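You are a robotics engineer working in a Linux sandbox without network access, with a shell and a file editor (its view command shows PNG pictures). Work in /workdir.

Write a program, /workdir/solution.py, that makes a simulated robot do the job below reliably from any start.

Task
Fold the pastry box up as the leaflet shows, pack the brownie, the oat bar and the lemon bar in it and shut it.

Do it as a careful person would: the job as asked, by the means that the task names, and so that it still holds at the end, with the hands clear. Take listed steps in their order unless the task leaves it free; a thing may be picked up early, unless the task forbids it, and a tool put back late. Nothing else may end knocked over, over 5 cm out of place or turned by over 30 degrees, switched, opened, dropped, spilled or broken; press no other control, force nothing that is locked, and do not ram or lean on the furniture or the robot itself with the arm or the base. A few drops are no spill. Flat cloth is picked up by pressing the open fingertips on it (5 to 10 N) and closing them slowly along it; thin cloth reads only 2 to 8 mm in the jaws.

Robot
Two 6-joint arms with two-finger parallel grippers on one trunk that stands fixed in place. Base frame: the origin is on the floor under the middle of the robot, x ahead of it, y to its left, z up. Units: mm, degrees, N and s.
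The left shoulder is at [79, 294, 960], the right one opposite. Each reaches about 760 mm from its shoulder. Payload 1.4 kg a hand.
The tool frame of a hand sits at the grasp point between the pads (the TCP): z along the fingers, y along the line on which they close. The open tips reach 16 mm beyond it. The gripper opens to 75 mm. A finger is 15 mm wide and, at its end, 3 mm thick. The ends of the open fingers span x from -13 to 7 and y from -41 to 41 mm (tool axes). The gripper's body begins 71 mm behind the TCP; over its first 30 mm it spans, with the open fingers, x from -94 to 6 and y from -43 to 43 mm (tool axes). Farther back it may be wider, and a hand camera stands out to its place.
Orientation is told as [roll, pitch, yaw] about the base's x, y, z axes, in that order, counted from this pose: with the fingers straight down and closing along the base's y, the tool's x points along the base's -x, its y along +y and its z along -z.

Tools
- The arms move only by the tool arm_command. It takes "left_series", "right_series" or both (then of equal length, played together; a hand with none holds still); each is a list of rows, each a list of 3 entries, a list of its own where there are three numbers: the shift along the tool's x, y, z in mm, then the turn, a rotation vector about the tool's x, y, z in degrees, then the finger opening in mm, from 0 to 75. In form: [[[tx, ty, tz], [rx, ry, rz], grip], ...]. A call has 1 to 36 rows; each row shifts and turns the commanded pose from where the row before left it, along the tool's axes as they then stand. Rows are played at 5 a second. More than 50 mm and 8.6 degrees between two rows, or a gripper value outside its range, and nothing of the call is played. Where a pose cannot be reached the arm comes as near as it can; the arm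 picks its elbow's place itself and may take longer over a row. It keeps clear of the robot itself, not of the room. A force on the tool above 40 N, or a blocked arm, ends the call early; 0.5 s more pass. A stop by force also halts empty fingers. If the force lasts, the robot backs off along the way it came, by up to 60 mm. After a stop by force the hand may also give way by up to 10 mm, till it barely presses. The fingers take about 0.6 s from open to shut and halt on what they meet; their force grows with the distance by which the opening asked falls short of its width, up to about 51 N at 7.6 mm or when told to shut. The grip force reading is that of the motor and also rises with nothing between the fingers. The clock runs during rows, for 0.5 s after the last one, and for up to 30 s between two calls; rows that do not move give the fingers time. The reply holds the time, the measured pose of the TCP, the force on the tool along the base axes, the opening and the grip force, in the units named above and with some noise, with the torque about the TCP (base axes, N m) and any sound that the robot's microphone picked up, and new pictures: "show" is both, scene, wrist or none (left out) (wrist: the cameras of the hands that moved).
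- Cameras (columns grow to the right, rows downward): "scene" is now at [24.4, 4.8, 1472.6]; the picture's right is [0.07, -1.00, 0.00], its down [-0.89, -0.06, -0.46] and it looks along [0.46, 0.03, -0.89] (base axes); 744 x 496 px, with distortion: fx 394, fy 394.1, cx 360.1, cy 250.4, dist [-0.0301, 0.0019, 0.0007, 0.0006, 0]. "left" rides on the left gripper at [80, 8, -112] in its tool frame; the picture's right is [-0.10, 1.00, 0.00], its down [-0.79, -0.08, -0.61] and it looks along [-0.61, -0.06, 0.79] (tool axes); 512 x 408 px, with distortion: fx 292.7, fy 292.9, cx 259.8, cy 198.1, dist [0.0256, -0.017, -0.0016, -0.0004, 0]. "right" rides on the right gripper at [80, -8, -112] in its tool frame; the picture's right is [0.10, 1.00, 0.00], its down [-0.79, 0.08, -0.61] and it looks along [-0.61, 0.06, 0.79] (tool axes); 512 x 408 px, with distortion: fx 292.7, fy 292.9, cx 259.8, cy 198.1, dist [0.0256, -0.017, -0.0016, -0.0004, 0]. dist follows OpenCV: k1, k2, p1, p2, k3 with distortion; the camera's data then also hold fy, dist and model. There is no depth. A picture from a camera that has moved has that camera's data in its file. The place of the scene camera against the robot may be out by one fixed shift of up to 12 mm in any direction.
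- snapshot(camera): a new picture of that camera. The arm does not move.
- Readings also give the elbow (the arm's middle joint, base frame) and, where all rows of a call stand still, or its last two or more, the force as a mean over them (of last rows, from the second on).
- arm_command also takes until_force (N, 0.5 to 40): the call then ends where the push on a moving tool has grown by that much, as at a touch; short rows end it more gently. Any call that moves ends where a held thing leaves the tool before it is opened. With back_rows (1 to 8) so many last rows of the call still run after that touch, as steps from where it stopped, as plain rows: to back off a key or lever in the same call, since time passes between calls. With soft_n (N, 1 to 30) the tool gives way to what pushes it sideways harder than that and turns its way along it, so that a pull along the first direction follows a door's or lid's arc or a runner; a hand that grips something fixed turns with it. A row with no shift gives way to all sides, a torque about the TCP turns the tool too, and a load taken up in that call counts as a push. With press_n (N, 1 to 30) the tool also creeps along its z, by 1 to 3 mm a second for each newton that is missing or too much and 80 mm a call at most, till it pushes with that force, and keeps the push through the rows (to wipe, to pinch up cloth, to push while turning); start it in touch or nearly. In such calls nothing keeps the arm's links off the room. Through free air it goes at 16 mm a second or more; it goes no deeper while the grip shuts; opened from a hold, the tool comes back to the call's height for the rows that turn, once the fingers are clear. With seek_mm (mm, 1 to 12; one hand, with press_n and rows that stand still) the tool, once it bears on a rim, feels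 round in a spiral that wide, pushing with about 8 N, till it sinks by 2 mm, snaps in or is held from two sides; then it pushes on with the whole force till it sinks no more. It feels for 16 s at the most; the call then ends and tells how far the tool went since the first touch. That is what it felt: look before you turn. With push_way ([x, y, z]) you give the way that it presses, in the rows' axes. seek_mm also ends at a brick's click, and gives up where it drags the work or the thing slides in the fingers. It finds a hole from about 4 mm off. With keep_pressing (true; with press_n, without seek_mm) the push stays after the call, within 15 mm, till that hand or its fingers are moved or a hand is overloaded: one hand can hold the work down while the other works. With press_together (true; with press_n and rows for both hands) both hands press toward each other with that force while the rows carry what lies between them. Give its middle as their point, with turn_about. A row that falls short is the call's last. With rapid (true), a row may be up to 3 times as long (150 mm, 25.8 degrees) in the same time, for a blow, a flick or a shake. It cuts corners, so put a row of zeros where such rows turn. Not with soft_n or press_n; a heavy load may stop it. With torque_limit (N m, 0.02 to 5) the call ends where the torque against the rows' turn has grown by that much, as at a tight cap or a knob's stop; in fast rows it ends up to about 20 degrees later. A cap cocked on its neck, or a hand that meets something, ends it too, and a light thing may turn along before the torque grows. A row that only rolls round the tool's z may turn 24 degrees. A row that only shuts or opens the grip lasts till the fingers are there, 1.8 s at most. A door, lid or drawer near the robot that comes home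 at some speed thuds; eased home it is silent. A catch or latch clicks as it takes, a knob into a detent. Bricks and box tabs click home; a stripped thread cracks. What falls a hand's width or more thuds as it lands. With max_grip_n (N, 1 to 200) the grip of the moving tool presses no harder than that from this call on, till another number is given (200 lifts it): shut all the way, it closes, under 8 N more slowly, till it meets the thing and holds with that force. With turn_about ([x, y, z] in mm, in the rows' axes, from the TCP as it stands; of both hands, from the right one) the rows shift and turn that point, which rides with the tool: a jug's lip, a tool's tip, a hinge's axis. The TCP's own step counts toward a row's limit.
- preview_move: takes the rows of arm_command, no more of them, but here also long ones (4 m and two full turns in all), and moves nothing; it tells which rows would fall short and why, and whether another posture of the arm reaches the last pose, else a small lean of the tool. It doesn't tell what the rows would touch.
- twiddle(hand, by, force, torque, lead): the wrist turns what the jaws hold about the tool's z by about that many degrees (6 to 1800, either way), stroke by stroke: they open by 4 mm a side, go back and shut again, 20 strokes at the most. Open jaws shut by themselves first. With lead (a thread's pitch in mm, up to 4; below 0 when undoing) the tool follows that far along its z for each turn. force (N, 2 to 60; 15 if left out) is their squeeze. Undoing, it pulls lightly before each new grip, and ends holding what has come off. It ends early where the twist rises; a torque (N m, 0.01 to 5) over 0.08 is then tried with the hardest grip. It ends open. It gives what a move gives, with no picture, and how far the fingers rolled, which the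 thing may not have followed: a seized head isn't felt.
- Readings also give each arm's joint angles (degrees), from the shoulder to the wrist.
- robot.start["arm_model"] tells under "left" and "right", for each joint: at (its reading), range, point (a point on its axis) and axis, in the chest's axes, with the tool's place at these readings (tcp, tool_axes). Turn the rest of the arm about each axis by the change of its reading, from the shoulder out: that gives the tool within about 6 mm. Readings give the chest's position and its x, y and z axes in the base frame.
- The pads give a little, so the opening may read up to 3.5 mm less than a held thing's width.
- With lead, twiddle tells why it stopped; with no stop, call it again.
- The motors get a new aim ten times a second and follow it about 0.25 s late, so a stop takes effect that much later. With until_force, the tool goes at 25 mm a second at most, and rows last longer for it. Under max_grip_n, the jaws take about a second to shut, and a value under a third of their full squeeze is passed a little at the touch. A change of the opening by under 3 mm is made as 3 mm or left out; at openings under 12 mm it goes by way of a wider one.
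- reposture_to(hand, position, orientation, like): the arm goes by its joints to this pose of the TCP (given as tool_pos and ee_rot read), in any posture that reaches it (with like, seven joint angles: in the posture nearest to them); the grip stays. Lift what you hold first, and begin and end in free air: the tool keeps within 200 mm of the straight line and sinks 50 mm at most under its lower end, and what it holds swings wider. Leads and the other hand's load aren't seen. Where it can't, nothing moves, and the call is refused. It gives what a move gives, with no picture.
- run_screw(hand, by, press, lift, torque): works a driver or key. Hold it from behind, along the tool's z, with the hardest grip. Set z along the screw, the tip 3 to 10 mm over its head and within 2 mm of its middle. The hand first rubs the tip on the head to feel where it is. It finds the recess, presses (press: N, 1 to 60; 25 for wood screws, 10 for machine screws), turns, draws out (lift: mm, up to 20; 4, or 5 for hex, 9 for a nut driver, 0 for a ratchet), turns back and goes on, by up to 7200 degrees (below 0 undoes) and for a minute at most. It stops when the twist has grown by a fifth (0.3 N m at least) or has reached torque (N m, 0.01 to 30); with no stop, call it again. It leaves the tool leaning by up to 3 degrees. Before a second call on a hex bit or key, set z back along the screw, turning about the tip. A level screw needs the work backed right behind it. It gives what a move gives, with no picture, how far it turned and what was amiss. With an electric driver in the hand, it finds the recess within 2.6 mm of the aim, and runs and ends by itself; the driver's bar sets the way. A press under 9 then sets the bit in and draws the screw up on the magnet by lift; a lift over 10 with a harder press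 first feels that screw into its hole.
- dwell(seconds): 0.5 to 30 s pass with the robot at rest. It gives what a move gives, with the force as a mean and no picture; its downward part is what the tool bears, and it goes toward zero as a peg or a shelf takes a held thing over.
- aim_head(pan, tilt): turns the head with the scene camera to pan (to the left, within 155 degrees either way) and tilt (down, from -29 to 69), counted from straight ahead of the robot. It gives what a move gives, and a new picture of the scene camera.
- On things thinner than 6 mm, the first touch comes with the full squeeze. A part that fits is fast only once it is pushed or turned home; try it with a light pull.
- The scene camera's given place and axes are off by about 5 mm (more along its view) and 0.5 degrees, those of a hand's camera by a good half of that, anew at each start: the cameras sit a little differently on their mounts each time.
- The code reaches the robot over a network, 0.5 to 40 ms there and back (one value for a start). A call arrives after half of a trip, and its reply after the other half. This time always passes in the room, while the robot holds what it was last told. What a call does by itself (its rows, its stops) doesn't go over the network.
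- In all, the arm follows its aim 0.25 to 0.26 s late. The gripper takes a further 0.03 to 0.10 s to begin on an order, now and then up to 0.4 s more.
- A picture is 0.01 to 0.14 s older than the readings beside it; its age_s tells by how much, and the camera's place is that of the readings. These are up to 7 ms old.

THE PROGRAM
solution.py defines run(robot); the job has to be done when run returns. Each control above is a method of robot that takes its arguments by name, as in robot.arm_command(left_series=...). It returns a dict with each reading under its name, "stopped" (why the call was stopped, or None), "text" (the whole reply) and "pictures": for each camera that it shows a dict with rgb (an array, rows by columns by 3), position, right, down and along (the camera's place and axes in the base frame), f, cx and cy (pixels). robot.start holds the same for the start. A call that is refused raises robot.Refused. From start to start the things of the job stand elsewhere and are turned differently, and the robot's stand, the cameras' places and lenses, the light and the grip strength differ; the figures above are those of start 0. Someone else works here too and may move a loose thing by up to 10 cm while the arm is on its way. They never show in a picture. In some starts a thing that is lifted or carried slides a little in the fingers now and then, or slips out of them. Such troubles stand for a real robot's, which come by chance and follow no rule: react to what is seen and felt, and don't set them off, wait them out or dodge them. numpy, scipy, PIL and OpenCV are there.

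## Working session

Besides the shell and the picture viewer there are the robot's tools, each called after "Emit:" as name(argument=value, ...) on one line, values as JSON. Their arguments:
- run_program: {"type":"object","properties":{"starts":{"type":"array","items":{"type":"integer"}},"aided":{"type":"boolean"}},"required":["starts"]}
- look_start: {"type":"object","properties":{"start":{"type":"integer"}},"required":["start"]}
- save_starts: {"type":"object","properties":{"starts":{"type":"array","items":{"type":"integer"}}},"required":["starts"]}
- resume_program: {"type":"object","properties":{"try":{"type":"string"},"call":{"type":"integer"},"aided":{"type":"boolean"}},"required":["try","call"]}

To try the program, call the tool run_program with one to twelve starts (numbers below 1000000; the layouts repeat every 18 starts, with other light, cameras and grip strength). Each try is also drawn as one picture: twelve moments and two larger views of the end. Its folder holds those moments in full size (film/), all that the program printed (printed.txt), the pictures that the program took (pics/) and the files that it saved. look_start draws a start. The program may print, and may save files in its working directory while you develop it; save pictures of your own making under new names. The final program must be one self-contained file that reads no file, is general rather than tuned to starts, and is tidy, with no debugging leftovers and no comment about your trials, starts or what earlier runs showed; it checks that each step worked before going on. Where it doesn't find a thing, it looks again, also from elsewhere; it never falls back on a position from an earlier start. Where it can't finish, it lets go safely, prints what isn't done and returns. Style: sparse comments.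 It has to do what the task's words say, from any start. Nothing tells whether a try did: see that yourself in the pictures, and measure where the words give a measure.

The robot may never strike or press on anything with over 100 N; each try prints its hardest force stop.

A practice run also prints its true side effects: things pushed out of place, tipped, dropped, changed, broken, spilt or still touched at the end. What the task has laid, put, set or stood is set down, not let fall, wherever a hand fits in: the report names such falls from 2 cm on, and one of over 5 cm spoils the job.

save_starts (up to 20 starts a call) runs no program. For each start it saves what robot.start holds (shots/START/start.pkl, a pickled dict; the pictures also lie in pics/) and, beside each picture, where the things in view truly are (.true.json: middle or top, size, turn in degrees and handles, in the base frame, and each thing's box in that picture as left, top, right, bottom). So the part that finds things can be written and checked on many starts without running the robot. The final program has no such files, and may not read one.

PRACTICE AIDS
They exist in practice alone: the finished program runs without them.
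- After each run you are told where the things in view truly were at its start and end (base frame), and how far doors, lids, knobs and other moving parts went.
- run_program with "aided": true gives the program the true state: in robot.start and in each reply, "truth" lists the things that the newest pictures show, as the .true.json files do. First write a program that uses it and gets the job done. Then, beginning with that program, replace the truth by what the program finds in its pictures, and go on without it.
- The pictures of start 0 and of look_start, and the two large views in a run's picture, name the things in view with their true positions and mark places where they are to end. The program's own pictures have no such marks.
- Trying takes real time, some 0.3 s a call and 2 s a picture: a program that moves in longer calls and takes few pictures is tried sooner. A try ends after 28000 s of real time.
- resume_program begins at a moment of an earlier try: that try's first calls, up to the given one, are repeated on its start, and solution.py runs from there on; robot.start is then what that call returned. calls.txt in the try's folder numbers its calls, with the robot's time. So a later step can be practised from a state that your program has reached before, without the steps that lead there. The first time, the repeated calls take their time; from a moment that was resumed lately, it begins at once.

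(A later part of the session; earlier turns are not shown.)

Emit:
run_program(starts=[1013,1015,1019,1020,1022,1023,1024,1025,1027,1028,1031,1033], aided=true)

```text
start 1013: the program ran to its end; ended at 2460 s after 960 calls; force stops 2, the hardest at 48 N; side effects: none; picture: runs/123_start1013/film.png
truly, at the start (base frame, mm): pastry box middle [338.0, 203.0, 741.0], turned 52.0 degrees; brownie middle [517.0, -143.0, 752.0], turned 51.0 degrees; pastry box inside top [337.0, 204.0, 743.0], turned 52.0 degrees; oat bar middle [440.0, -74.0, 751.0], turned -170.0 degrees; lemon bar middle [626.0, 72.0, 750.0], turned 83.0 degrees; pastry box right side middle [411.0, 297.0, 741.0], turned to 0.0 degrees (shut 90.0, open 0.0); pastry box back wall middle [240.0, 279.0, 741.0], turned to -0.0 degrees (shut 90.0, open 0.0); pastry box right back ear middle [313.0, 372.0, 741.0], turned to 0.0 degrees (shut 90.0, open 0.0); pastry box left front ear middle [362.0, 34.0, 741.0], turned to -0.0 degrees (shut 90.0, open 0.0); pastry box front wall middle [436.0, 127.0, 741.0], turned to -0.0 degrees (shut 90.0, open 0.0); pastry box right front ear middle [508.0, 222.0, 741.0], turned to -0.0 degrees (shut 90.0, open 0.0); box leaflet middle [546.0, 409.0, 873.0], turned -49.0 degrees; pastry box left side middle [265.0, 108.0, 741.0], turned to 0.0 degrees (shut 90.0, open 0.0); pastry box wall top middle [461.0, 108.0, 741.0], turned to -0.0 degrees (shut 90.0, open 0.0); pastry box left back ear middle [168.0, 183.0, 741.0], turned to 0.0 degrees (shut 90.0, open 0.0); pastry box inner wall middle [485.0, 90.0, 741.0], turned to -0.0 degrees (shut 90.0, open 0.0)
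truly, at the end (base frame, mm): pastry box wall top middle [360.0, -92.0, 797.0], turned to 90.1 degrees (shut 90.0, open 0.0); pastry box front wall middle [360.0, -95.0, 769.0], turned to 89.5 degrees (shut 90.0, open 0.0); pastry box inner wall middle [360.0, -88.0, 769.0], turned to 89.2 degrees (shut 90.0, open 0.0); pastry box lid flap middle [359.0, -84.0, 772.0], turned to 87.0 degrees (shut 90.0, open 0.0); pastry box lid middle [353.0, 8.0, 796.0], turned to 92.8 degrees (shut 90.0, open 0.0); pastry box right lid wing middle [440.0, 11.0, 774.0], turned to 88.1 degrees (shut 90.0, open 0.0); pastry box right side middle [445.0, 8.0, 769.0], turned to 89.6 degrees (shut 90.0, open 0.0); pastry box back wall middle [346.0, 99.0, 769.0], turned to 87.8 degrees (shut 90.0, open 0.0); box leaflet middle [546.0, 409.0, 873.0], turned -49.0 degrees
truly, parts that move: pastry box right side turns from 90 (shut) to 0 (open) degrees: 0 at the start, 0 to 149.4 on the way, 89.6 at the end; pastry box back wall turns from 90 (shut) to 0 (open) degrees: -0 at the start, -2.7 to 90.4 on the way, 87.8 at the end; pastry box right back ear turns from 90 (shut) to 0 (open) degrees: 0 at the start, -33.4 to 152.4 on the way, 89.9 at the end; pastry box left front ear turns from 90 (shut) to 0 (open) degrees: -0 at the start, -33.1 to 152.3 on the way, 89.6 at the end; pastry box front wall turns from 90 (shut) to 0 (open) degrees: -0 at the start, -0.1 to 90.6 on the way, 89.5 at the end; pastry box right front ear turns from 90 (shut) to 0 (open) degrees: -0 at the start, -32.9 to 152.3 on the way, 89.6 at the end; pastry box left side turns from 90 (shut) to 0 (open) degrees: 0 at the start, 0 to 149.4 on the way, 89.6 at the end; pastry box wall top turns from 90 (shut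) to 0 (open) degrees: -0 at the start, -2.5 to 91.5 on the way, 90.1 at the end

start 1015: the program ran to its end; ended at 1646 s after 692 calls; force stops 2, the hardest at 40 N; side effects: none; picture: runs/123_start1015/film.png
truly, at the start (base frame, mm): pastry box middle [448.0, -140.0, 741.0], turned -19.0 degrees; brownie middle [516.0, -426.0, 752.0], turned 151.0 degrees; pastry box inside top [448.0, -138.0, 743.0], turned -19.0 degrees; oat bar middle [296.0, -421.0, 751.0], turned 109.0 degrees; lemon bar middle [653.0, -423.0, 750.0], turned 103.0 degrees; pastry box left side middle [335.0, -101.0, 741.0], turned to 0.0 degrees (shut 90.0, open 0.0); pastry box left back ear middle [374.0, 15.0, 741.0], turned to 0.0 degrees (shut 90.0, open 0.0); pastry box left front ear middle [296.0, -218.0, 741.0], turned to -0.0 degrees (shut 90.0, open 0.0); pastry box inner wall middle [388.0, -315.0, 741.0], turned to -0.0 degrees (shut 90.0, open 0.0); pastry box back wall middle [487.0, -22.0, 741.0], turned to -0.0 degrees (shut 90.0, open 0.0); pastry box wall top middle [398.0, -287.0, 741.0], turned to -0.0 degrees (shut 90.0, open 0.0); pastry box left lid wing middle [424.0, 129.0, 741.0], turned to 0.0 degrees (shut 90.0, open 0.0); pastry box front wall middle [408.0, -257.0, 741.0], turned to -0.0 degrees (shut 90.0, open 0.0); pastry box lid middle [526.0, 91.0, 741.0], turned to 0.0 degrees (shut 90.0, open 0.0); pastry box right front ear middle [521.0, -294.0, 741.0], turned to -0.0 degrees (shut 90.0, open 0.0); pastry box right side middle [560.0, -178.0, 741.0], turned to 0.0 degrees (shut 90.0, open 0.0)
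truly, at the end (base frame, mm): pastry box middle [393.0, -124.0, 741.0], turned 13.0 degrees; pastry box wall top middle [414.0, -215.0, 797.0], turned to 89.3 degrees (shut 90.0, open 0.0); pastry box lid middle [392.0, -119.0, 793.0], turned to 92.1 degrees (shut 90.0, open 0.0); pastry box front wall middle [414.0, -218.0, 769.0], turned to 89.5 degrees (shut 90.0, open 0.0); pastry box inner wall middle [413.0, -211.0, 769.0], turned to 90.0 degrees (shut 90.0, open 0.0); pastry box lid flap middle [412.0, -208.0, 767.0], turned to 88.1 degrees (shut 90.0, open 0.0); pastry box right lid wing middle [478.0, -102.0, 771.0], turned to 88.1 degrees (shut 90.0, open 0.0); pastry box left lid wing middle [309.0, -140.0, 771.0], turned to 92.4 degrees (shut 90.0, open 0.0); pastry box right side middle [482.0, -103.0, 769.0], turned to 89.5 degrees (shut 90.0, open 0.0); pastry box left side middle [303.0, -144.0, 769.0], turned to 89.5 degrees (shut 90.0, open 0.0); pastry box back wall middle [372.0, -29.0, 769.0], turned to 89.9 degrees (shut 90.0, open 0.0); pastry box left back ear middle [312.0, -46.0, 769.0], turned to 89.6 degrees (shut 90.0, open 0.0); box leaflet middle [803.0, -112.0, 873.0], turned -99.0 degrees; lid middle [781.0, -435.0, 856.0], turned -90.0 degrees; takeaway cup middle [780.0, -435.0, 796.0], turned -90.0 degrees
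truly, parts that move: pastry box left side turns from 90 (shut) to 0 (open) degrees: 0 at the start, 0 to 148.1 on the way, 89.5 at the end; pastry box left back ear turns from 90 (shut) to 0 (open) degrees: 0 at the start, -27.9 to 146.4 on the way, 89.6 at the end; pastry box left front ear turns from 90 (shut) to 0 (open) degrees: -0 at the start, -27.8 to 151.9 on the way, 89.6 at the end; pastry box inner wall turns from 90 (shut) to 0 (open) degrees: -0 at the start, -0 to 135.2 on the way, 90 at the end; pastry box back wall turns from 90 (shut) to 0 (open) degrees: -0 at the start, -2.8 to 90.4 on the way, 89.9 at the end; pastry box wall top turns from 90 (shut) to 0 (open) degrees: -0 at the start, -2.5 to 90.7 on the way, 89.3 at the end; pastry box left lid wing turns from 90 (shut) to 0 (open) degrees: 0 at the start, 0 to 157.5 on the way, 92.4 at the end; pastry box front wall turns from 90 (shut) to 0 (open) degrees: -0 at the start, -0.1 to 90.5 on the way, 89.5 at the end

start 1019: the program ran to its end; ended at 448 s after 151 calls; force stops 0; side effects: none; picture: runs/123_start1019/film.png
truly, at the start (base frame, mm): pastry box middle [326.0, 161.0, 741.0], turned 47.0 degrees; brownie middle [556.0, -71.0, 752.0], turned -90.0 degrees; pastry box inside top [325.0, 162.0, 743.0], turned 47.0 degrees; oat bar middle [645.0, -12.0, 751.0], turned -67.0 degrees; lemon bar middle [715.0, 154.0, 750.0], turned 72.0 degrees; pastry box right side middle [407.0, 248.0, 741.0], turned to 0.0 degrees (shut 90.0, open 0.0); pastry box back wall middle [235.0, 245.0, 741.0], turned to -0.0 degrees (shut 90.0, open 0.0); pastry box right back ear middle [317.0, 331.0, 741.0], turned to 0.0 degrees (shut 90.0, open 0.0); pastry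 box front wall middle [417.0, 76.0, 741.0], turned to -0.0 degrees (shut 90.0, open 0.0); pastry box left side middle [245.0, 73.0, 741.0], turned to 0.0 degrees (shut 90.0, open 0.0); pastry box right front ear middle [497.0, 165.0, 741.0], turned to -0.0 degrees (shut 90.0, open 0.0); pastry box wall top middle [440.0, 55.0, 741.0], turned to -0.0 degrees (shut 90.0, open 0.0); pastry box inner wall middle [462.0, 35.0, 741.0], turned to -0.0 degrees (shut 90.0, open 0.0); pastry box left front ear middle [335.0, -10.0, 741.0], turned to -0.0 degrees (shut 90.0, open 0.0); pastry box lid middle [147.0, 326.0, 741.0], turned to 0.0 degrees (shut 90.0, open 0.0); pastry box right lid wing middle [219.0, 408.0, 741.0], turned to 0.0 degrees (shut 90.0, open 0.0)
truly, at the end (base frame, mm): pastry box middle [326.0, 161.0, 741.0], turned 47.0 degrees; brownie middle [556.0, -71.0, 752.0], turned -90.0 degrees; pastry box inside top [325.0, 162.0, 743.0], turned 47.0 degrees; oat bar middle [199.0, 607.0, 751.0], turned -15.0 degrees; lemon bar middle [686.0, 256.0, 750.0], turned 62.0 degrees; takeaway cup middle [824.0, 209.0, 796.0], turned -45.0 degrees; lid middle [825.0, 210.0, 856.0], turned -45.0 degrees; pastry box left front ear middle [335.0, -10.0, 741.0], turned to -0.0 degrees (shut 90.0, open 0.0); takeaway cup middle [909.0, 124.0, 796.0], turned 35.0 degrees; lid middle [908.0, 125.0, 856.0], turned 35.0 degrees; pastry box left side middle [245.0, 73.0, 741.0], turned to 0.0 degrees (shut 90.0, open 0.0); pastry box inner wall middle [462.0, 35.0, 741.0], turned to -0.0 degrees (shut 90.0, open 0.0); pastry box right side middle [407.0, 248.0, 741.0], turned to 0.0 degrees (shut 90.0, open 0.0); pastry box front wall middle [417.0, 76.0, 741.0], turned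 to -0.0 degrees (shut 90.0, open 0.0); takeaway cup middle [983.0, 198.0, 796.0], turned 75.0 degrees; box leaflet middle [538.0, 451.0, 873.0], turned -40.0 degrees
truly, parts that move: pastry box right side turns from 90 (shut) to 0 (open) degrees: 0 at the start, 0 to 0 on the way, 0 at the end; pastry box back wall turns from 90 (shut) to 0 (open) degrees: -0 at the start, -0 to -0 on the way, -0 at the end; pastry box right back ear turns from 90 (shut) to 0 (open) degrees: 0 at the start, 0 to 0 on the way, 0 at the end; pastry box front wall turns from 90 (shut) to 0 (open) degrees: -0 at the start, -0 to -0 on the way, -0 at the end; pastry box left side turns from 90 (shut) to 0 (open) degrees: 0 at the start, 0 to 0 on the way, 0 at the end; pastry box right front ear turns from 90 (shut) to 0 (open) degrees: -0 at the start, -0 to -0 on the way, -0 at the end; pastry box wall top turns from 90 (shut) to 0 (open) degrees: -0 at the start, -0 to -0 on the way, -0 at the end; pastry box inner wall turns from 90 (shut) to 0 (open) degrees: -0 at the start, -0 to -0 on the way, -0 at the end

start 1020: the program ran to its end; ended at 1847 s after 772 calls; force stops 0; side effects: none; picture: runs/123_start1020/film.png
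truly, at the start (base frame, mm): pastry box middle [380.0, 215.0, 741.0], turned 58.0 degrees; brownie middle [596.0, -153.0, 752.0], turned 87.0 degrees; pastry box inside top [379.0, 215.0, 743.0], turned 58.0 degrees; oat bar middle [560.0, -27.0, 751.0], turned -100.0 degrees; lemon bar middle [710.0, -9.0, 750.0], turned 127.0 degrees; pastry box left side middle [317.0, 113.0, 741.0], turned to 0.0 degrees (shut 90.0, open 0.0); pastry box back wall middle [275.0, 280.0, 741.0], turned to -0.0 degrees (shut 90.0, open 0.0); pastry box left back ear middle [213.0, 178.0, 741.0], turned to 0.0 degrees (shut 90.0, open 0.0); pastry box front wall middle [486.0, 149.0, 741.0], turned to -0.0 degrees (shut 90.0, open 0.0); pastry box right side middle [443.0, 316.0, 741.0], turned to 0.0 degrees (shut 90.0, open 0.0); pastry box left front ear middle [421.0, 49.0, 741.0], turned to -0.0 degrees (shut 90.0, open 0.0); pastry box wall top middle [512.0, 132.0, 741.0], turned to -0.0 degrees (shut 90.0, open 0.0); pastry box right back ear middle [339.0, 380.0, 741.0], turned to 0.0 degrees (shut 90.0, open 0.0); pastry box inner wall middle [538.0, 116.0, 741.0], turned to -0.0 degrees (shut 90.0, open 0.0); pastry box right front ear middle [547.0, 251.0, 741.0], turned to -0.0 degrees (shut 90.0, open 0.0); pastry box lid middle [174.0, 343.0, 741.0], turned to 0.0 degrees (shut 90.0, open 0.0)
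truly, at the end (base frame, mm): pastry box lid middle [507.0, 80.0, 793.0], turned to 92.0 degrees (shut 90.0, open 0.0); pastry box left front ear middle [503.0, -36.0, 769.0], turned to 89.6 degrees (shut 90.0, open 0.0); pastry box wall top middle [557.0, -5.0, 797.0], turned to 88.7 degrees (shut 90.0, open 0.0); pastry box front wall middle [558.0, -8.0, 769.0], turned to 89.5 degrees (shut 90.0, open 0.0); pastry box inner wall middle [555.0, -1.0, 770.0], turned to 90.6 degrees (shut 90.0, open 0.0); pastry box lid flap middle [553.0, 2.0, 767.0], turned to 88.2 degrees (shut 90.0, open 0.0); pastry box left side middle [430.0, 29.0, 769.0], turned to 89.5 degrees (shut 90.0, open 0.0); pastry box right lid wing middle [584.0, 122.0, 771.0], turned to 88.2 degrees (shut 90.0, open 0.0); pastry box right side middle [588.0, 122.0, 769.0], turned to 89.5 degrees (shut 90.0, open 0.0); pastry box back wall middle [460.0, 159.0, 769.0], turned to 90.0 degrees (shut 90.0, open 0.0); takeaway cup middle [788.0, 173.0, 796.0], turned -45.0 degrees; box leaflet middle [584.0, 397.0, 873.0], turned -47.0 degrees; lid middle [872.0, 90.0, 856.0], turned 35.0 degrees; takeaway cup middle [873.0, 88.0, 796.0], turned 35.0 degrees
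truly, parts that move: pastry box left side turns from 90 (shut) to 0 (open) degrees: 0 at the start, 0 to 148.6 on the way, 89.5 at the end; pastry box back wall turns from 90 (shut) to 0 (open) degrees: -0 at the start, -2.7 to 90.4 on the way, 90 at the end; pastry box left back ear turns from 90 (shut) to 0 (open) degrees: 0 at the start, -30.1 to 151.5 on the way, 89.6 at the end; pastry box front wall turns from 90 (shut) to 0 (open) degrees: -0 at the start, -0.4 to 90.5 on the way, 89.5 at the end; pastry box right side turns from 90 (shut) to 0 (open) degrees: 0 at the start, 0 to 149.5 on the way, 89.5 at the end; pastry box left front ear turns from 90 (shut) to 0 (open) degrees: -0 at the start, -29.6 to 151.6 on the way, 89.6 at the end; pastry box wall top turns from 90 (shut) to 0 (open) degrees: -0 at the start, -2.4 to 90.5 on the way, 88.7 at the end; pastry box right back ear turns from 90 (shut) to 0 (open) degrees: 0 at the start, -34.1 to 151.8 on the way, 90 at the end

start 1022: the program ran to its end; ended at 2230 s after 940 calls; force stops 0; side effects: none; picture: runs/123_start1022/film.png
truly, at the start (base frame, mm): pastry box middle [349.0, 164.0, 741.0], turned 70.0 degrees; brownie middle [423.0, -98.0, 752.0], turned 83.0 degrees; pastry box inside top [348.0, 164.0, 743.0], turned 70.0 degrees; oat bar middle [675.0, -110.0, 751.0], turned -7.0 degrees; lemon bar middle [617.0, 37.0, 750.0], turned 8.0 degrees; pastry box right side middle [390.0, 275.0, 741.0], turned to 0.0 degrees (shut 90.0, open 0.0); pastry box back wall middle [233.0, 207.0, 741.0], turned to -0.0 degrees (shut 90.0, open 0.0); pastry box front wall middle [466.0, 121.0, 741.0], turned to -0.0 degrees (shut 90.0, open 0.0); pastry box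 left side middle [308.0, 52.0, 741.0], turned to 0.0 degrees (shut 90.0, open 0.0); pastry box right back ear middle [275.0, 318.0, 741.0], turned to 0.0 degrees (shut 90.0, open 0.0); pastry box right front ear middle [505.0, 233.0, 741.0], turned to -0.0 degrees (shut 90.0, open 0.0); pastry box wall top middle [495.0, 110.0, 741.0], turned to -0.0 degrees (shut 90.0, open 0.0); pastry box left back ear middle [193.0, 94.0, 741.0], turned to 0.0 degrees (shut 90.0, open 0.0); pastry box left front ear middle [423.0, 10.0, 741.0], turned to -0.0 degrees (shut 90.0, open 0.0); pastry box inner wall middle [523.0, 99.0, 741.0], turned to -0.0 degrees (shut 90.0, open 0.0); box leaflet middle [505.0, 408.0, 873.0], turned -37.0 degrees
truly, at the end (base frame, mm): pastry box lid middle [438.0, -18.0, 793.0], turned to 91.9 degrees (shut 90.0, open 0.0); pastry box wall top middle [481.0, -107.0, 797.0], turned to 89.2 degrees (shut 90.0, open 0.0); pastry box inner wall middle [479.0, -103.0, 769.0], turned to 90.0 degrees (shut 90.0, open 0.0); pastry box lid flap middle [478.0, -100.0, 767.0], turned to 88.3 degrees (shut 90.0, open 0.0); pastry box left lid wing middle [361.0, -59.0, 771.0], turned to 92.1 degrees (shut 90.0, open 0.0); pastry box front wall middle [482.0, -110.0, 769.0], turned to 89.5 degrees (shut 90.0, open 0.0); pastry box left side middle [357.0, -63.0, 769.0], turned to 89.5 degrees (shut 90.0, open 0.0); pastry box right lid wing middle [518.0, 17.0, 771.0], turned to 88.1 degrees (shut 90.0, open 0.0); pastry box right side middle [522.0, 17.0, 769.0], turned to 89.5 degrees (shut 90.0, open 0.0); pastry box left front ear middle [425.0, -134.0, 769.0], turned to 89.6 degrees (shut 90.0, open 0.0); pastry box back wall middle [398.0, 64.0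, 769.0], turned to 90.1 degrees (shut 90.0, open 0.0); lid middle [789.0, 174.0, 856.0], turned -45.0 degrees; takeaway cup middle [788.0, 173.0, 796.0], turned -45.0 degrees; box leaflet middle [505.0, 408.0, 873.0], turned -37.0 degrees
truly, parts that move: pastry box right side turns from 90 (shut) to 0 (open) degrees: 0 at the start, 0 to 148.5 on the way, 89.5 at the end; pastry box back wall turns from 90 (shut) to 0 (open) degrees: -0 at the start, -0.9 to 90.4 on the way, 90.1 at the end; pastry box front wall turns from 90 (shut) to 0 (open) degrees: -0 at the start, -0.8 to 90.5 on the way, 89.5 at the end; pastry box left side turns from 90 (shut) to 0 (open) degrees: 0 at the start, 0 to 148.8 on the way, 89.5 at the end; pastry box right back ear turns from 90 (shut) to 0 (open) degrees: 0 at the start, -29.7 to 146.9 on the way, 87 at the end; pastry box right front ear turns from 90 (shut) to 0 (open) degrees: -0 at the start, -29.2 to 152.3 on the way, 89.6 at the end; pastry box wall top turns from 90 (shut) to 0 (open) degrees: -0 at the start, -2.6 to 90.8 on the way, 89.2 at the end; pastry box left back ear turns from 90 (shut) to 0 (open) degrees: 0 at the start, -30.8 to 151.9 on the way, 89.7 at the end

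start 1023: the program ran to its end; ended at 1562 s after 660 calls; force stops 0; side effects: none; picture: runs/123_start1023/film.png
truly, at the start (base frame, mm): pastry box middle [379.0, -87.0, 741.0], turned 9.0 degrees; brownie middle [605.0, -350.0, 752.0], turned 143.0 degrees; pastry box inside top [378.0, -85.0, 743.0], turned 9.0 degrees; oat bar middle [507.0, -350.0, 751.0], turned 73.0 degrees; lemon bar middle [574.0, -503.0, 750.0], turned -17.0 degrees; pastry box left back ear middle [242.0, 17.0, 741.0], turned to 0.0 degrees (shut 90.0, open 0.0); pastry box left side middle [261.0, -104.0, 741.0], turned to -0.0 degrees (shut 90.0, open 0.0); pastry box back wall middle [360.0, 36.0, 741.0], turned to -0.0 degrees (shut 90.0, open 0.0); pastry box left lid wing middle [234.0, 141.0, 741.0], turned to 0.0 degrees (shut 90.0, open 0.0); pastry box lid middle [342.0, 154.0, 741.0], turned to 0.0 degrees (shut 90.0, open 0.0); pastry box left front ear middle [279.0, -226.0, 741.0], turned to -0.0 degrees (shut 90.0, open 0.0); pastry box right back ear middle [478.0, 53.0, 741.0], turned to 0.0 degrees (shut 90.0, open 0.0); pastry box right side middle [496.0, -69.0, 741.0], turned to 0.0 degrees (shut 90.0, open 0.0); pastry box front wall middle [397.0, -209.0, 741.0], turned to -0.0 degrees (shut 90.0, open 0.0); pastry box inner wall middle [406.0, -270.0, 741.0], turned to -0.0 degrees (shut 90.0, open 0.0); pastry box wall top middle [402.0, -240.0, 741.0], turned to -0.0 degrees (shut 90.0, open 0.0)
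truly, at the end (base frame, mm): pastry box middle [371.0, -63.0, 741.0], turned 16.0 degrees; pastry box inside top [370.0, -62.0, 743.0], turned 16.0 degrees; pastry box wall top middle [396.0, -153.0, 797.0], turned to 88.3 degrees (shut 90.0, open 0.0); pastry box front wall middle [397.0, -156.0, 769.0], turned to 89.5 degrees (shut 90.0, open 0.0); pastry box lid middle [369.0, -59.0, 793.0], turned to 92.1 degrees (shut 90.0, open 0.0); pastry box inner wall middle [395.0, -150.0, 770.0], turned to 91.0 degrees (shut 90.0, open 0.0); pastry box lid flap middle [394.0, -146.0, 767.0], turned to 88.1 degrees (shut 90.0, open 0.0); pastry box right lid wing middle [454.0, -37.0, 771.0], turned to 88.1 degrees (shut 90.0, open 0.0); pastry box right side middle [459.0, -38.0, 769.0], turned to 89.5 degrees (shut 90.0, open 0.0); pastry box back wall middle [344.0, 29.0, 769.0], turned to 90.0 degrees (shut 90.0, open 0.0); box leaflet middle [770.0, -58.0, 873.0], turned -79.0 degrees; lid middle [782.0, -385.0, 856.0], turned -90.0 degrees; takeaway cup middle [780.0, -385.0, 796.0], turned -90.0 degrees
truly, parts that move: pastry box left back ear turns from 90 (shut) to 0 (open) degrees: 0 at the start, -28.9 to 145.7 on the way, 89.6 at the end; pastry box left side turns from 90 (shut) to 0 (open) degrees: -0 at the start, -0 to 148.4 on the way, 89.5 at the end; pastry box back wall turns from 90 (shut) to 0 (open) degrees: -0 at the start, -1.7 to 90.4 on the way, 90 at the end; pastry box left lid wing turns from 90 (shut) to 0 (open) degrees: 0 at the start, 0 to 154 on the way, 91.4 at the end; pastry box lid turns from 90 (shut) to 0 (open) degrees: 0 at the start, -1.4 to 92.1 on the way, 92.1 at the end; pastry box left front ear turns from 90 (shut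) to 0 (open) degrees: -0 at the start, -28.4 to 150.9 on the way, 89.6 at the end; pastry box right back ear turns from 90 (shut) to 0 (open) degrees: 0 at the start, -34 to 147 on the way, 89.6 at the end; pastry box right side turns from 90 (shut) to 0 (open) degrees: 0 at the start, 0 to 149.5 on the way, 89.5 at the end

start 1024: the program ran to its end; ended at 2248 s after 955 calls; force stops 1, the hardest at 40 N; side effects: none; picture: runs/123_start1024/film.png
truly, at the start (base frame, mm): pastry box middle [409.0, 101.0, 741.0], turned 18.0 degrees; brownie middle [652.0, 145.0, 752.0], turned 91.0 degrees; pastry box inside top [409.0, 103.0, 743.0], turned 18.0 degrees; oat bar middle [557.0, -181.0, 751.0], turned -92.0 degrees; lemon bar middle [674.0, -67.0, 750.0], turned 155.0 degrees; pastry box back wall middle [371.0, 219.0, 741.0], turned to -0.0 degrees (shut 90.0, open 0.0); pastry box left back ear middle [258.0, 181.0, 741.0], turned to 0.0 degrees (shut 90.0, open 0.0); pastry box left side middle [296.0, 64.0, 741.0], turned to 0.0 degrees (shut 90.0, open 0.0); pastry box right back ear middle [484.0, 255.0, 741.0], turned to 0.0 degrees (shut 90.0, open 0.0); pastry box left front ear middle [334.0, -52.0, 741.0], turned to -0.0 degrees (shut 90.0, open 0.0); pastry box right side middle [523.0, 138.0, 741.0], turned to 0.0 degrees (shut 90.0, open 0.0); pastry box lid middle [334.0, 332.0, 741.0], turned to 0.0 degrees (shut 90.0, open 0.0); pastry box left lid wing middle [229.0, 302.0, 741.0], turned to 0.0 degrees (shut 90.0, open 0.0); pastry box front wall middle [448.0, -17.0, 741.0], turned to -0.0 degrees (shut 90.0, open 0.0); pastry box inner wall middle [467.0, -75.0, 741.0], turned to -0.0 degrees (shut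 90.0, open 0.0); pastry box wall top middle [458.0, -46.0, 741.0], turned to -0.0 degrees (shut 90.0, open 0.0)
truly, at the end (base frame, mm): oat bar middle [452.0, -14.0, 754.0], turned 24.0 degrees; pastry box wall top middle [511.0, -46.0, 797.0], turned to 89.9 degrees (shut 90.0, open 0.0); pastry box left front ear middle [454.0, -72.0, 769.0], turned to 89.6 degrees (shut 90.0, open 0.0); pastry box front wall middle [512.0, -49.0, 769.0], turned to 89.5 degrees (shut 90.0, open 0.0); pastry box lid middle [468.0, 45.0, 796.0], turned to 92.4 degrees (shut 90.0, open 0.0); pastry box lid flap middle [507.0, -39.0, 773.0], turned to 87.3 degrees (shut 90.0, open 0.0); pastry box inner wall middle [509.0, -43.0, 769.0], turned to 89.4 degrees (shut 90.0, open 0.0); pastry box left lid wing middle [392.0, 6.0, 775.0], turned to 91.7 degrees (shut 90.0, open 0.0); pastry box left side middle [388.0, 0.0, 769.0], turned to 89.5 degrees (shut 90.0, open 0.0); pastry box back wall middle [431.0, 127.0, 769.0], turned to 87.7 degrees (shut 90.0, open 0.0); pastry box right lid wing middle [550.0, 78.0, 775.0], turned to 88.5 degrees (shut 90.0, open 0.0); pastry box right side middle [555.0, 77.0, 769.0], turned to 89.5 degrees (shut 90.0, open 0.0); lid middle [825.0, 210.0, 856.0], turned -45.0 degrees; takeaway cup middle [824.0, 209.0, 796.0], turned -45.0 degrees
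truly, parts that move: pastry box back wall turns from 90 (shut) to 0 (open) degrees: -0 at the start, -2.8 to 90.4 on the way, 87.7 at the end; pastry box left back ear turns from 90 (shut) to 0 (open) degrees: 0 at the start, -31.7 to 147.3 on the way, 89.5 at the end; pastry box left side turns from 90 (shut) to 0 (open) degrees: 0 at the start, 0 to 149 on the way, 89.5 at the end; pastry box right back ear turns from 90 (shut) to 0 (open) degrees: 0 at the start, -33.5 to 142.1 on the way, 85.4 at the end; pastry box left front ear turns from 90 (shut) to 0 (open) degrees: -0 at the start, -31.2 to 151.9 on the way, 89.6 at the end; pastry box right side turns from 90 (shut) to 0 (open) degrees: 0 at the start, 0 to 149.4 on the way, 89.5 at the end; pastry box lid turns from 90 (shut) to 0 (open) degrees: 0 at the start, -1.4 to 92.4 on the way, 92.4 at the end; pastry box left lid wing turns from 90 (shut) to 0 (open) degrees: 0 at the start, -0.2 to 155.2 on the way, 91.7 at the end

start 1025: the program ran to its end; ended at 1927 s after 793 calls; force stops 0; side effects: none; picture: runs/123_start1025/film.png
truly, at the start (base frame, mm): pastry box middle [335.0, 117.0, 741.0], turned 45.0 degrees; brownie middle [464.0, -205.0, 752.0], turned 97.0 degrees; pastry box inside top [334.0, 118.0, 743.0], turned 45.0 degrees; oat bar middle [552.0, -158.0, 751.0], turned 122.0 degrees; lemon bar middle [673.0, -78.0, 750.0], turned -169.0 degrees; pastry box left side middle [250.0, 33.0, 741.0], turned to 0.0 degrees (shut 90.0, open 0.0); pastry box left front ear middle [336.0, -54.0, 741.0], turned to -0.0 degrees (shut 90.0, open 0.0); pastry box left back ear middle [164.0, 120.0, 741.0], turned to 0.0 degrees (shut 90.0, open 0.0); pastry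 box back wall middle [247.0, 205.0, 741.0], turned to -0.0 degrees (shut 90.0, open 0.0); pastry box front wall middle [422.0, 28.0, 741.0], turned to -0.0 degrees (shut 90.0, open 0.0); pastry box inner wall middle [465.0, -15.0, 741.0], turned to -0.0 degrees (shut 90.0, open 0.0); pastry box wall top middle [444.0, 6.0, 741.0], turned to -0.0 degrees (shut 90.0, open 0.0); pastry box right side middle [420.0, 200.0, 741.0], turned to 0.0 degrees (shut 90.0, open 0.0); pastry box right back ear middle [333.0, 287.0, 741.0], turned to 0.0 degrees (shut 90.0, open 0.0); pastry box right front ear middle [506.0, 113.0, 741.0], turned to -0.0 degrees (shut 90.0, open 0.0); pastry box lid middle [164.0, 290.0, 741.0], turned to 0.0 degrees (shut 90.0, open 0.0)
truly, at the end (base frame, mm): pastry box lid middle [371.0, -112.0, 793.0], turned to 91.9 degrees (shut 90.0, open 0.0); pastry box wall top middle [394.0, -208.0, 797.0], turned to 90.0 degrees (shut 90.0, open 0.0); pastry box inner wall middle [393.0, -204.0, 769.0], turned to 89.3 degrees (shut 90.0, open 0.0); pastry box lid flap middle [392.0, -201.0, 767.0], turned to 88.3 degrees (shut 90.0, open 0.0); pastry box left lid wing middle [288.0, -135.0, 771.0], turned to 92.3 degrees (shut 90.0, open 0.0); pastry box front wall middle [395.0, -211.0, 769.0], turned to 89.5 degrees (shut 90.0, open 0.0); pastry box left side middle [283.0, -138.0, 769.0], turned to 89.5 degrees (shut 90.0, open 0.0); pastry box left front ear middle [333.0, -222.0, 769.0], turned to 89.6 degrees (shut 90.0, open 0.0); pastry box right lid wing middle [457.0, -95.0, 771.0], turned to 88.1 degrees (shut 90.0, open 0.0); pastry box right side middle [462.0, -96.0, 769.0], turned to 89.5 degrees (shut 90.0, open 0.0); pastry box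 back wall middle [350.0, -23.0, 769.0], turned to 90.2 degrees (shut 90.0, open 0.0)
truly, parts that move: pastry box left side turns from 90 (shut) to 0 (open) degrees: 0 at the start, 0 to 148.5 on the way, 89.5 at the end; pastry box left front ear turns from 90 (shut) to 0 (open) degrees: -0 at the start, -28.9 to 151.4 on the way, 89.6 at the end; pastry box left back ear turns from 90 (shut) to 0 (open) degrees: 0 at the start, -29.4 to 151.2 on the way, 89.7 at the end; pastry box back wall turns from 90 (shut) to 0 (open) degrees: -0 at the start, -2.8 to 90.4 on the way, 90.2 at the end; pastry box front wall turns from 90 (shut) to 0 (open) degrees: -0 at the start, -0.1 to 90.5 on the way, 89.5 at the end; pastry box inner wall turns from 90 (shut) to 0 (open) degrees: -0 at the start, -0 to 132.8 on the way, 89.3 at the end; pastry box wall top turns from 90 (shut) to 0 (open) degrees: -0 at the start, -2.6 to 91.5 on the way, 90 at the end; pastry box right side turns from 90 (shut) to 0 (open) degrees: 0 at the start, 0 to 148.5 on the way, 89.5 at the end

start 1027: the program ran to its end; ended at 2166 s after 878 calls; force stops 3, the hardest at 48 N; side effects: none; picture: runs/123_start1027/film.png
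truly, at the start (base frame, mm): pastry box middle [335.0, 121.0, 741.0], turned -16.0 degrees; brownie middle [541.0, -214.0, 752.0], turned -152.0 degrees; pastry box inside top [336.0, 122.0, 743.0], turned -16.0 degrees; oat bar middle [490.0, -334.0, 751.0], turned 0.0 degrees; lemon bar middle [442.0, -108.0, 750.0], turned 35.0 degrees; pastry box front wall middle [300.0, 2.0, 741.0], turned to -0.0 degrees (shut 90.0, open 0.0); pastry box wall top middle [292.0, -28.0, 741.0], turned to -0.0 degrees (shut 90.0, open 0.0); pastry box left front ear middle [187.0, 37.0, 741.0], turned to -0.0 degrees (shut 90.0, open 0.0); pastry box inner wall middle [283.0, -57.0, 741.0], turned to -0.0 degrees (shut 90.0, open 0.0); pastry box left side middle [221.0, 154.0, 741.0], turned to 0.0 degrees (shut 90.0, open 0.0); pastry box right front ear middle [415.0, -30.0, 741.0], turned to -0.0 degrees (shut 90.0, open 0.0); pastry box right side middle [450.0, 87.0, 741.0], turned to 0.0 degrees (shut 90.0, open 0.0); pastry box back wall middle [370.0, 240.0, 741.0], turned to -0.0 degrees (shut 90.0, open 0.0); pastry box left back ear middle [256.0, 272.0, 741.0], turned to 0.0 degrees (shut 90.0, open 0.0); pastry box right back ear middle [484.0, 205.0, 741.0], turned to 0.0 degrees (shut 90.0, open 0.0); lid middle [681.0, -235.0, 856.0], turned -90.0 degrees
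truly, at the end (base frame, mm): pastry box inside top [398.0, -95.0, 743.0], turned 17.0 degrees; pastry box wall top middle [425.0, -186.0, 797.0], turned to 89.7 degrees (shut 90.0, open 0.0); pastry box lid middle [397.0, -89.0, 793.0], turned to 94.2 degrees (shut 90.0, open 0.0); pastry box front wall middle [426.0, -189.0, 769.0], turned to 89.5 degrees (shut 90.0, open 0.0); pastry box inner wall middle [424.0, -182.0, 769.0], turned to 89.5 degrees (shut 90.0, open 0.0); pastry box lid flap middle [423.0, -178.0, 767.0], turned to 85.7 degrees (shut 90.0, open 0.0); pastry box right lid wing middle [481.0, -67.0, 771.0], turned to 88.1 degrees (shut 90.0, open 0.0); pastry box right side middle [486.0, -70.0, 769.0], turned to 89.6 degrees (shut 90.0, open 0.0); pastry box back wall middle [371.0, -3.0, 769.0], turned to 87.8 degrees (shut 90.0, open 0.0); lid middle [681.0, -235.0, 856.0], turned -90.0 degrees; takeaway cup middle [680.0, -235.0, 796.0], turned -90.0 degrees; lid middle [680.0, -354.0, 856.0], turned -10.0 degrees; takeaway cup middle [680.0, -355.0, 796.0], turned -10.0 degrees; box leaflet middle [645.0, 81.0, 873.0], turned -97.0 degrees; lid middle [786.0, -234.0, 856.0], turned -50.0 degrees; takeaway cup middle [785.0, -235.0, 796.0], turned -50.0 degrees
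truly, parts that move: pastry box front wall turns from 90 (shut) to 0 (open) degrees: -0 at the start, -1.5 to 90.6 on the way, 89.5 at the end; pastry box wall top turns from 90 (shut) to 0 (open) degrees: -0 at the start, -3.7 to 91.1 on the way, 89.7 at the end; pastry box left front ear turns from 90 (shut) to 0 (open) degrees: -0 at the start, -27.8 to 151.1 on the way, 89.6 at the end; pastry box inner wall turns from 90 (shut) to 0 (open) degrees: -0 at the start, -0 to 134 on the way, 89.5 at the end; pastry box left side turns from 90 (shut) to 0 (open) degrees: 0 at the start, 0 to 147.7 on the way, 89.6 at the end; pastry box right front ear turns from 90 (shut) to 0 (open) degrees: -0 at the start, -36.7 to 151.7 on the way, 89.6 at the end; pastry box right side turns from 90 (shut) to 0 (open) degrees: 0 at the start, 0 to 150.2 on the way, 89.6 at the end; pastry box back wall turns from 90 (shut) to 0 (open) degrees: -0 at the start, -2.8 to 90.4 on the way, 87.8 at the end

start 1028: the program ran to its end; ended at 2464 s after 985 calls; force stops 0; side effects: none; picture: runs/123_start1028/film.png
truly, at the start (base frame, mm): pastry box middle [286.0, 210.0, 741.0], turned 75.0 degrees; brownie middle [563.0, -30.0, 752.0], turned 125.0 degrees; pastry box inside top [285.0, 210.0, 743.0], turned 75.0 degrees; oat bar middle [406.0, -30.0, 751.0], turned 30.0 degrees; lemon bar middle [585.0, 156.0, 750.0], turned 17.0 degrees; pastry box left front ear middle [375.0, 64.0, 741.0], turned to -0.0 degrees (shut 90.0, open 0.0); pastry box right side middle [316.0, 325.0, 741.0], turned to -0.0 degrees (shut 90.0, open 0.0); pastry box left side middle [256.0, 94.0, 741.0], turned to 0.0 degrees (shut 90.0, open 0.0); pastry box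 front wall middle [407.0, 179.0, 741.0], turned to -0.0 degrees (shut 90.0, open 0.0); pastry box right front ear middle [435.0, 294.0, 741.0], turned to -0.0 degrees (shut 90.0, open 0.0); pastry box wall top middle [436.0, 171.0, 741.0], turned to -0.0 degrees (shut 90.0, open 0.0); pastry box back wall middle [166.0, 241.0, 741.0], turned to -0.0 degrees (shut 90.0, open 0.0); pastry box inner wall middle [466.0, 163.0, 741.0], turned to -0.0 degrees (shut 90.0, open 0.0); pastry box right back ear middle [198.0, 356.0, 741.0], turned to 0.0 degrees (shut 90.0, open 0.0); box leaflet middle [433.0, 561.0, 873.0], turned -34.0 degrees; lid middle [719.0, 316.0, 856.0], turned -45.0 degrees
truly, at the end (base frame, mm): pastry box back wall middle [394.0, 244.0, 769.0], turned to 87.8 degrees (shut 90.0, open 0.0); pastry box lid middle [435.0, 164.0, 794.0], turned to 94.0 degrees (shut 90.0, open 0.0); pastry box left lid wing middle [360.0, 122.0, 772.0], turned to 91.6 degrees (shut 90.0, open 0.0); pastry box left side middle [357.0, 115.0, 769.0], turned to 89.6 degrees (shut 90.0, open 0.0); pastry box right lid wing middle [515.0, 201.0, 772.0], turned to 88.8 degrees (shut 90.0, open 0.0); pastry box right side middle [520.0, 199.0, 769.0], turned to 89.6 degrees (shut 90.0, open 0.0); pastry box wall top middle [481.0, 74.0, 796.0], turned to 90.9 degrees (shut 90.0, open 0.0); pastry box lid flap middle [478.0, 82.0, 768.0], turned to 85.8 degrees (shut 90.0, open 0.0); pastry box inner wall middle [480.0, 77.0, 769.0], turned to 88.3 degrees (shut 90.0, open 0.0); pastry box front wall middle [483.0, 71.0, 769.0], turned to 89.5 degrees (shut 90.0, open 0.0); box leaflet middle [433.0, 561.0, 873.0], turned -34.0 degrees; takeaway cup middle [718.0, 315.0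, 796.0], turned -45.0 degrees
truly, parts that move: pastry box left front ear turns from 90 (shut) to 0 (open) degrees: -0 at the start, -28.7 to 151.4 on the way, 89.6 at the end; pastry box right side turns from 90 (shut) to 0 (open) degrees: -0 at the start, -0 to 149 on the way, 89.6 at the end; pastry box left side turns from 90 (shut) to 0 (open) degrees: 0 at the start, 0 to 148.4 on the way, 89.6 at the end; pastry box front wall turns from 90 (shut) to 0 (open) degrees: -0 at the start, -0.1 to 90.5 on the way, 89.5 at the end; pastry box right front ear turns from 90 (shut) to 0 (open) degrees: -0 at the start, -31.3 to 151.4 on the way, 89.6 at the end; pastry box wall top turns from 90 (shut) to 0 (open) degrees: -0 at the start, -2.6 to 92.9 on the way, 90.9 at the end; pastry box back wall turns from 90 (shut) to 0 (open) degrees: -0 at the start, -2.8 to 90.4 on the way, 87.8 at the end; pastry box inner wall turns from 90 (shut) to 0 (open) degrees: -0 at the start, -0 to 132.3 on the way, 88.3 at the end

start 1031: the program ran to its end; ended at 2286 s after 946 calls; force stops 0; side effects: none; picture: runs/123_start1031/film.png
truly, at the start (base frame, mm): pastry box middle [338.0, 203.0, 741.0], turned 52.0 degrees; brownie middle [517.0, -143.0, 752.0], turned 51.0 degrees; pastry box inside top [337.0, 204.0, 743.0], turned 52.0 degrees; oat bar middle [440.0, -74.0, 751.0], turned -170.0 degrees; lemon bar middle [626.0, 72.0, 750.0], turned 83.0 degrees; pastry box left side middle [265.0, 108.0, 741.0], turned to 0.0 degrees (shut 90.0, open 0.0); pastry box left back ear middle [168.0, 183.0, 741.0], turned to 0.0 degrees (shut 90.0, open 0.0); pastry box left front ear middle [362.0, 34.0, 741.0], turned to -0.0 degrees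 (shut 90.0, open 0.0); pastry box back wall middle [240.0, 279.0, 741.0], turned to -0.0 degrees (shut 90.0, open 0.0); pastry box front wall middle [436.0, 127.0, 741.0], turned to -0.0 degrees (shut 90.0, open 0.0); pastry box wall top middle [461.0, 108.0, 741.0], turned to -0.0 degrees (shut 90.0, open 0.0); pastry box right side middle [411.0, 297.0, 741.0], turned to 0.0 degrees (shut 90.0, open 0.0); pastry box inner wall middle [485.0, 90.0, 741.0], turned to -0.0 degrees (shut 90.0, open 0.0); pastry box right back ear middle [313.0, 372.0, 741.0], turned to 0.0 degrees (shut 90.0, open 0.0); pastry box right front ear middle [508.0, 222.0, 741.0], turned to -0.0 degrees (shut 90.0, open 0.0); pastry box lid middle [145.0, 351.0, 741.0], turned to 0.0 degrees (shut 90.0, open 0.0)
truly, at the end (base frame, mm): pastry box middle [447.0, 81.0, 741.0], turned 31.0 degrees; pastry box wall top middle [495.0, 1.0, 797.0], turned to 89.1 degrees (shut 90.0, open 0.0); pastry box lid middle [443.0, 87.0, 797.0], turned to 92.0 degrees (shut 90.0, open 0.0); pastry box left front ear middle [441.0, -31.0, 769.0], turned to 89.6 degrees (shut 90.0, open 0.0); pastry box front wall middle [497.0, -2.0, 769.0], turned to 89.5 degrees (shut 90.0, open 0.0); pastry box lid flap middle [491.0, 8.0, 775.0], turned to 87.8 degrees (shut 90.0, open 0.0); pastry box inner wall middle [493.0, 4.0, 770.0], turned to 90.1 degrees (shut 90.0, open 0.0); pastry box left lid wing middle [371.0, 39.0, 775.0], turned to 91.9 degrees (shut 90.0, open 0.0); pastry box left side middle [368.0, 34.0, 769.0], turned to 89.5 degrees (shut 90.0, open 0.0); pastry box right lid wing middle [520.0, 129.0, 775.0], turned to 88.1 degrees (shut 90.0, open 0.0); pastry box right side middle [525.0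, 129.0, 769.0], turned to 89.5 degrees (shut 90.0, open 0.0); pastry box back wall middle [396.0, 165.0, 769.0], turned to 87.7 degrees (shut 90.0, open 0.0); box leaflet middle [546.0, 409.0, 873.0], turned -49.0 degrees; lid middle [872.0, 90.0, 856.0], turned 35.0 degrees; takeaway cup middle [873.0, 88.0, 796.0], turned 35.0 degrees
truly, parts that move: pastry box left side turns from 90 (shut) to 0 (open) degrees: 0 at the start, 0 to 149.6 on the way, 89.5 at the end; pastry box left back ear turns from 90 (shut) to 0 (open) degrees: 0 at the start, -34.2 to 152.5 on the way, 89.5 at the end; pastry box left front ear turns from 90 (shut) to 0 (open) degrees: -0 at the start, -33.7 to 152.1 on the way, 89.6 at the end; pastry box back wall turns from 90 (shut) to 0 (open) degrees: -0 at the start, -2.3 to 90.4 on the way, 87.7 at the end; pastry box front wall turns from 90 (shut) to 0 (open) degrees: -0 at the start, -0.1 to 90.6 on the way, 89.5 at the end; pastry box wall top turns from 90 (shut) to 0 (open) degrees: -0 at the start, -2.5 to 91 on the way, 89.1 at the end; pastry box right side turns from 90 (shut) to 0 (open) degrees: 0 at the start, 0 to 149.9 on the way, 89.5 at the end; pastry box inner wall turns from 90 (shut) to 0 (open) degrees: -0 at the start, -0 to 136.7 on the way, 90.1 at the end

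start 1033: the program ran to its end; ended at 1935 s after 804 calls; force stops 2, the hardest at 40 N; side effects: none; picture: runs/123_start1033/film.png
truly, at the start (base frame, mm): pastry box middle [448.0, -140.0, 741.0], turned -19.0 degrees; brownie middle [516.0, -426.0, 752.0], turned 151.0 degrees; pastry box inside top [448.0, -138.0, 743.0], turned -19.0 degrees; oat bar middle [296.0, -421.0, 751.0], turned 109.0 degrees; lemon bar middle [653.0, -423.0, 750.0], turned 103.0 degrees; pastry box left side middle [335.0, -101.0, 741.0], turned to 0.0 degrees (shut 90.0, open 0.0); pastry box left front ear middle [296.0, -218.0, 741.0], turned to -0.0 degrees (shut 90.0, open 0.0); pastry box inner wall middle [388.0, -315.0, 741.0], turned to -0.0 degrees (shut 90.0, open 0.0); pastry box left back ear middle [374.0, 15.0, 741.0], turned to 0.0 degrees (shut 90.0, open 0.0); pastry box wall top middle [398.0, -287.0, 741.0], turned to -0.0 degrees (shut 90.0, open 0.0); pastry box front wall middle [408.0, -257.0, 741.0], turned to -0.0 degrees (shut 90.0, open 0.0); pastry box back wall middle [487.0, -22.0, 741.0], turned to -0.0 degrees (shut 90.0, open 0.0); pastry box left lid wing middle [424.0, 129.0, 741.0], turned to 0.0 degrees (shut 90.0, open 0.0); pastry box right front ear middle [521.0, -294.0, 741.0], turned to -0.0 degrees (shut 90.0, open 0.0); pastry box lid middle [526.0, 91.0, 741.0], turned to 0.0 degrees (shut 90.0, open 0.0); pastry box right side middle [560.0, -178.0, 741.0], turned to 0.0 degrees (shut 90.0, open 0.0)
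truly, at the end (base frame, mm): pastry box middle [438.0, -137.0, 741.0], turned 18.0 degrees; pastry box wall top middle [467.0, -226.0, 797.0], turned to 89.3 degrees (shut 90.0, open 0.0); pastry box lid middle [436.0, -130.0, 796.0], turned to 92.9 degrees (shut 90.0, open 0.0); pastry box front wall middle [468.0, -229.0, 769.0], turned to 89.5 degrees (shut 90.0, open 0.0); pastry box inner wall middle [465.0, -222.0, 769.0], turned to 89.9 degrees (shut 90.0, open 0.0); pastry box lid flap middle [464.0, -218.0, 772.0], turned to 87.0 degrees (shut 90.0, open 0.0); pastry box right lid wing middle [519.0, -107.0, 774.0], turned to 91.6 degrees (shut 90.0, open 0.0); pastry box left lid wing middle [355.0, -159.0, 774.0], turned to 92.5 degrees (shut 90.0, open 0.0); pastry box right side middle [525.0, -109.0, 769.0], turned to 89.5 degrees (shut 90.0, open 0.0); pastry box left side middle [351.0, -165.0, 769.0], turned to 89.5 degrees (shut 90.0, open 0.0); pastry box back wall middle [408.0, -44.0, 769.0], turned to 87.7 degrees (shut 90.0, open 0.0); box leaflet middle [803.0, -112.0, 873.0], turned -99.0 degrees; lid middle [781.0, -435.0, 856.0], turned -90.0 degrees; takeaway cup middle [780.0, -435.0, 796.0], turned -90.0 degrees; lid middle [780.0, -554.0, 856.0], turned -10.0 degrees; takeaway cup middle [780.0, -555.0, 796.0], turned -10.0 degrees
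truly, parts that move: pastry box left side turns from 90 (shut) to 0 (open) degrees: 0 at the start, 0 to 148.5 on the way, 89.5 at the end; pastry box left front ear turns from 90 (shut) to 0 (open) degrees: -0 at the start, -34.9 to 151.8 on the way, 89.6 at the end; pastry box inner wall turns from 90 (shut) to 0 (open) degrees: -0 at the start, -0 to 135.5 on the way, 89.9 at the end; pastry box left back ear turns from 90 (shut) to 0 (open) degrees: 0 at the start, -34.8 to 151.7 on the way, 90 at the end; pastry box wall top turns from 90 (shut) to 0 (open) degrees: -0 at the start, -2.4 to 90.7 on the way, 89.3 at the end; pastry box front wall turns from 90 (shut) to 0 (open) degrees: -0 at the start, -0.1 to 90.6 on the way, 89.5 at the end; pastry box back wall turns from 90 (shut) to 0 (open) degrees: -0 at the start, -2.8 to 90.4 on the way, 87.7 at the end; pastry box left lid wing turns from 90 (shut) to 0 (open) degrees: 0 at the start, 0 to 155.7 on the way, 92.5 at the end
```

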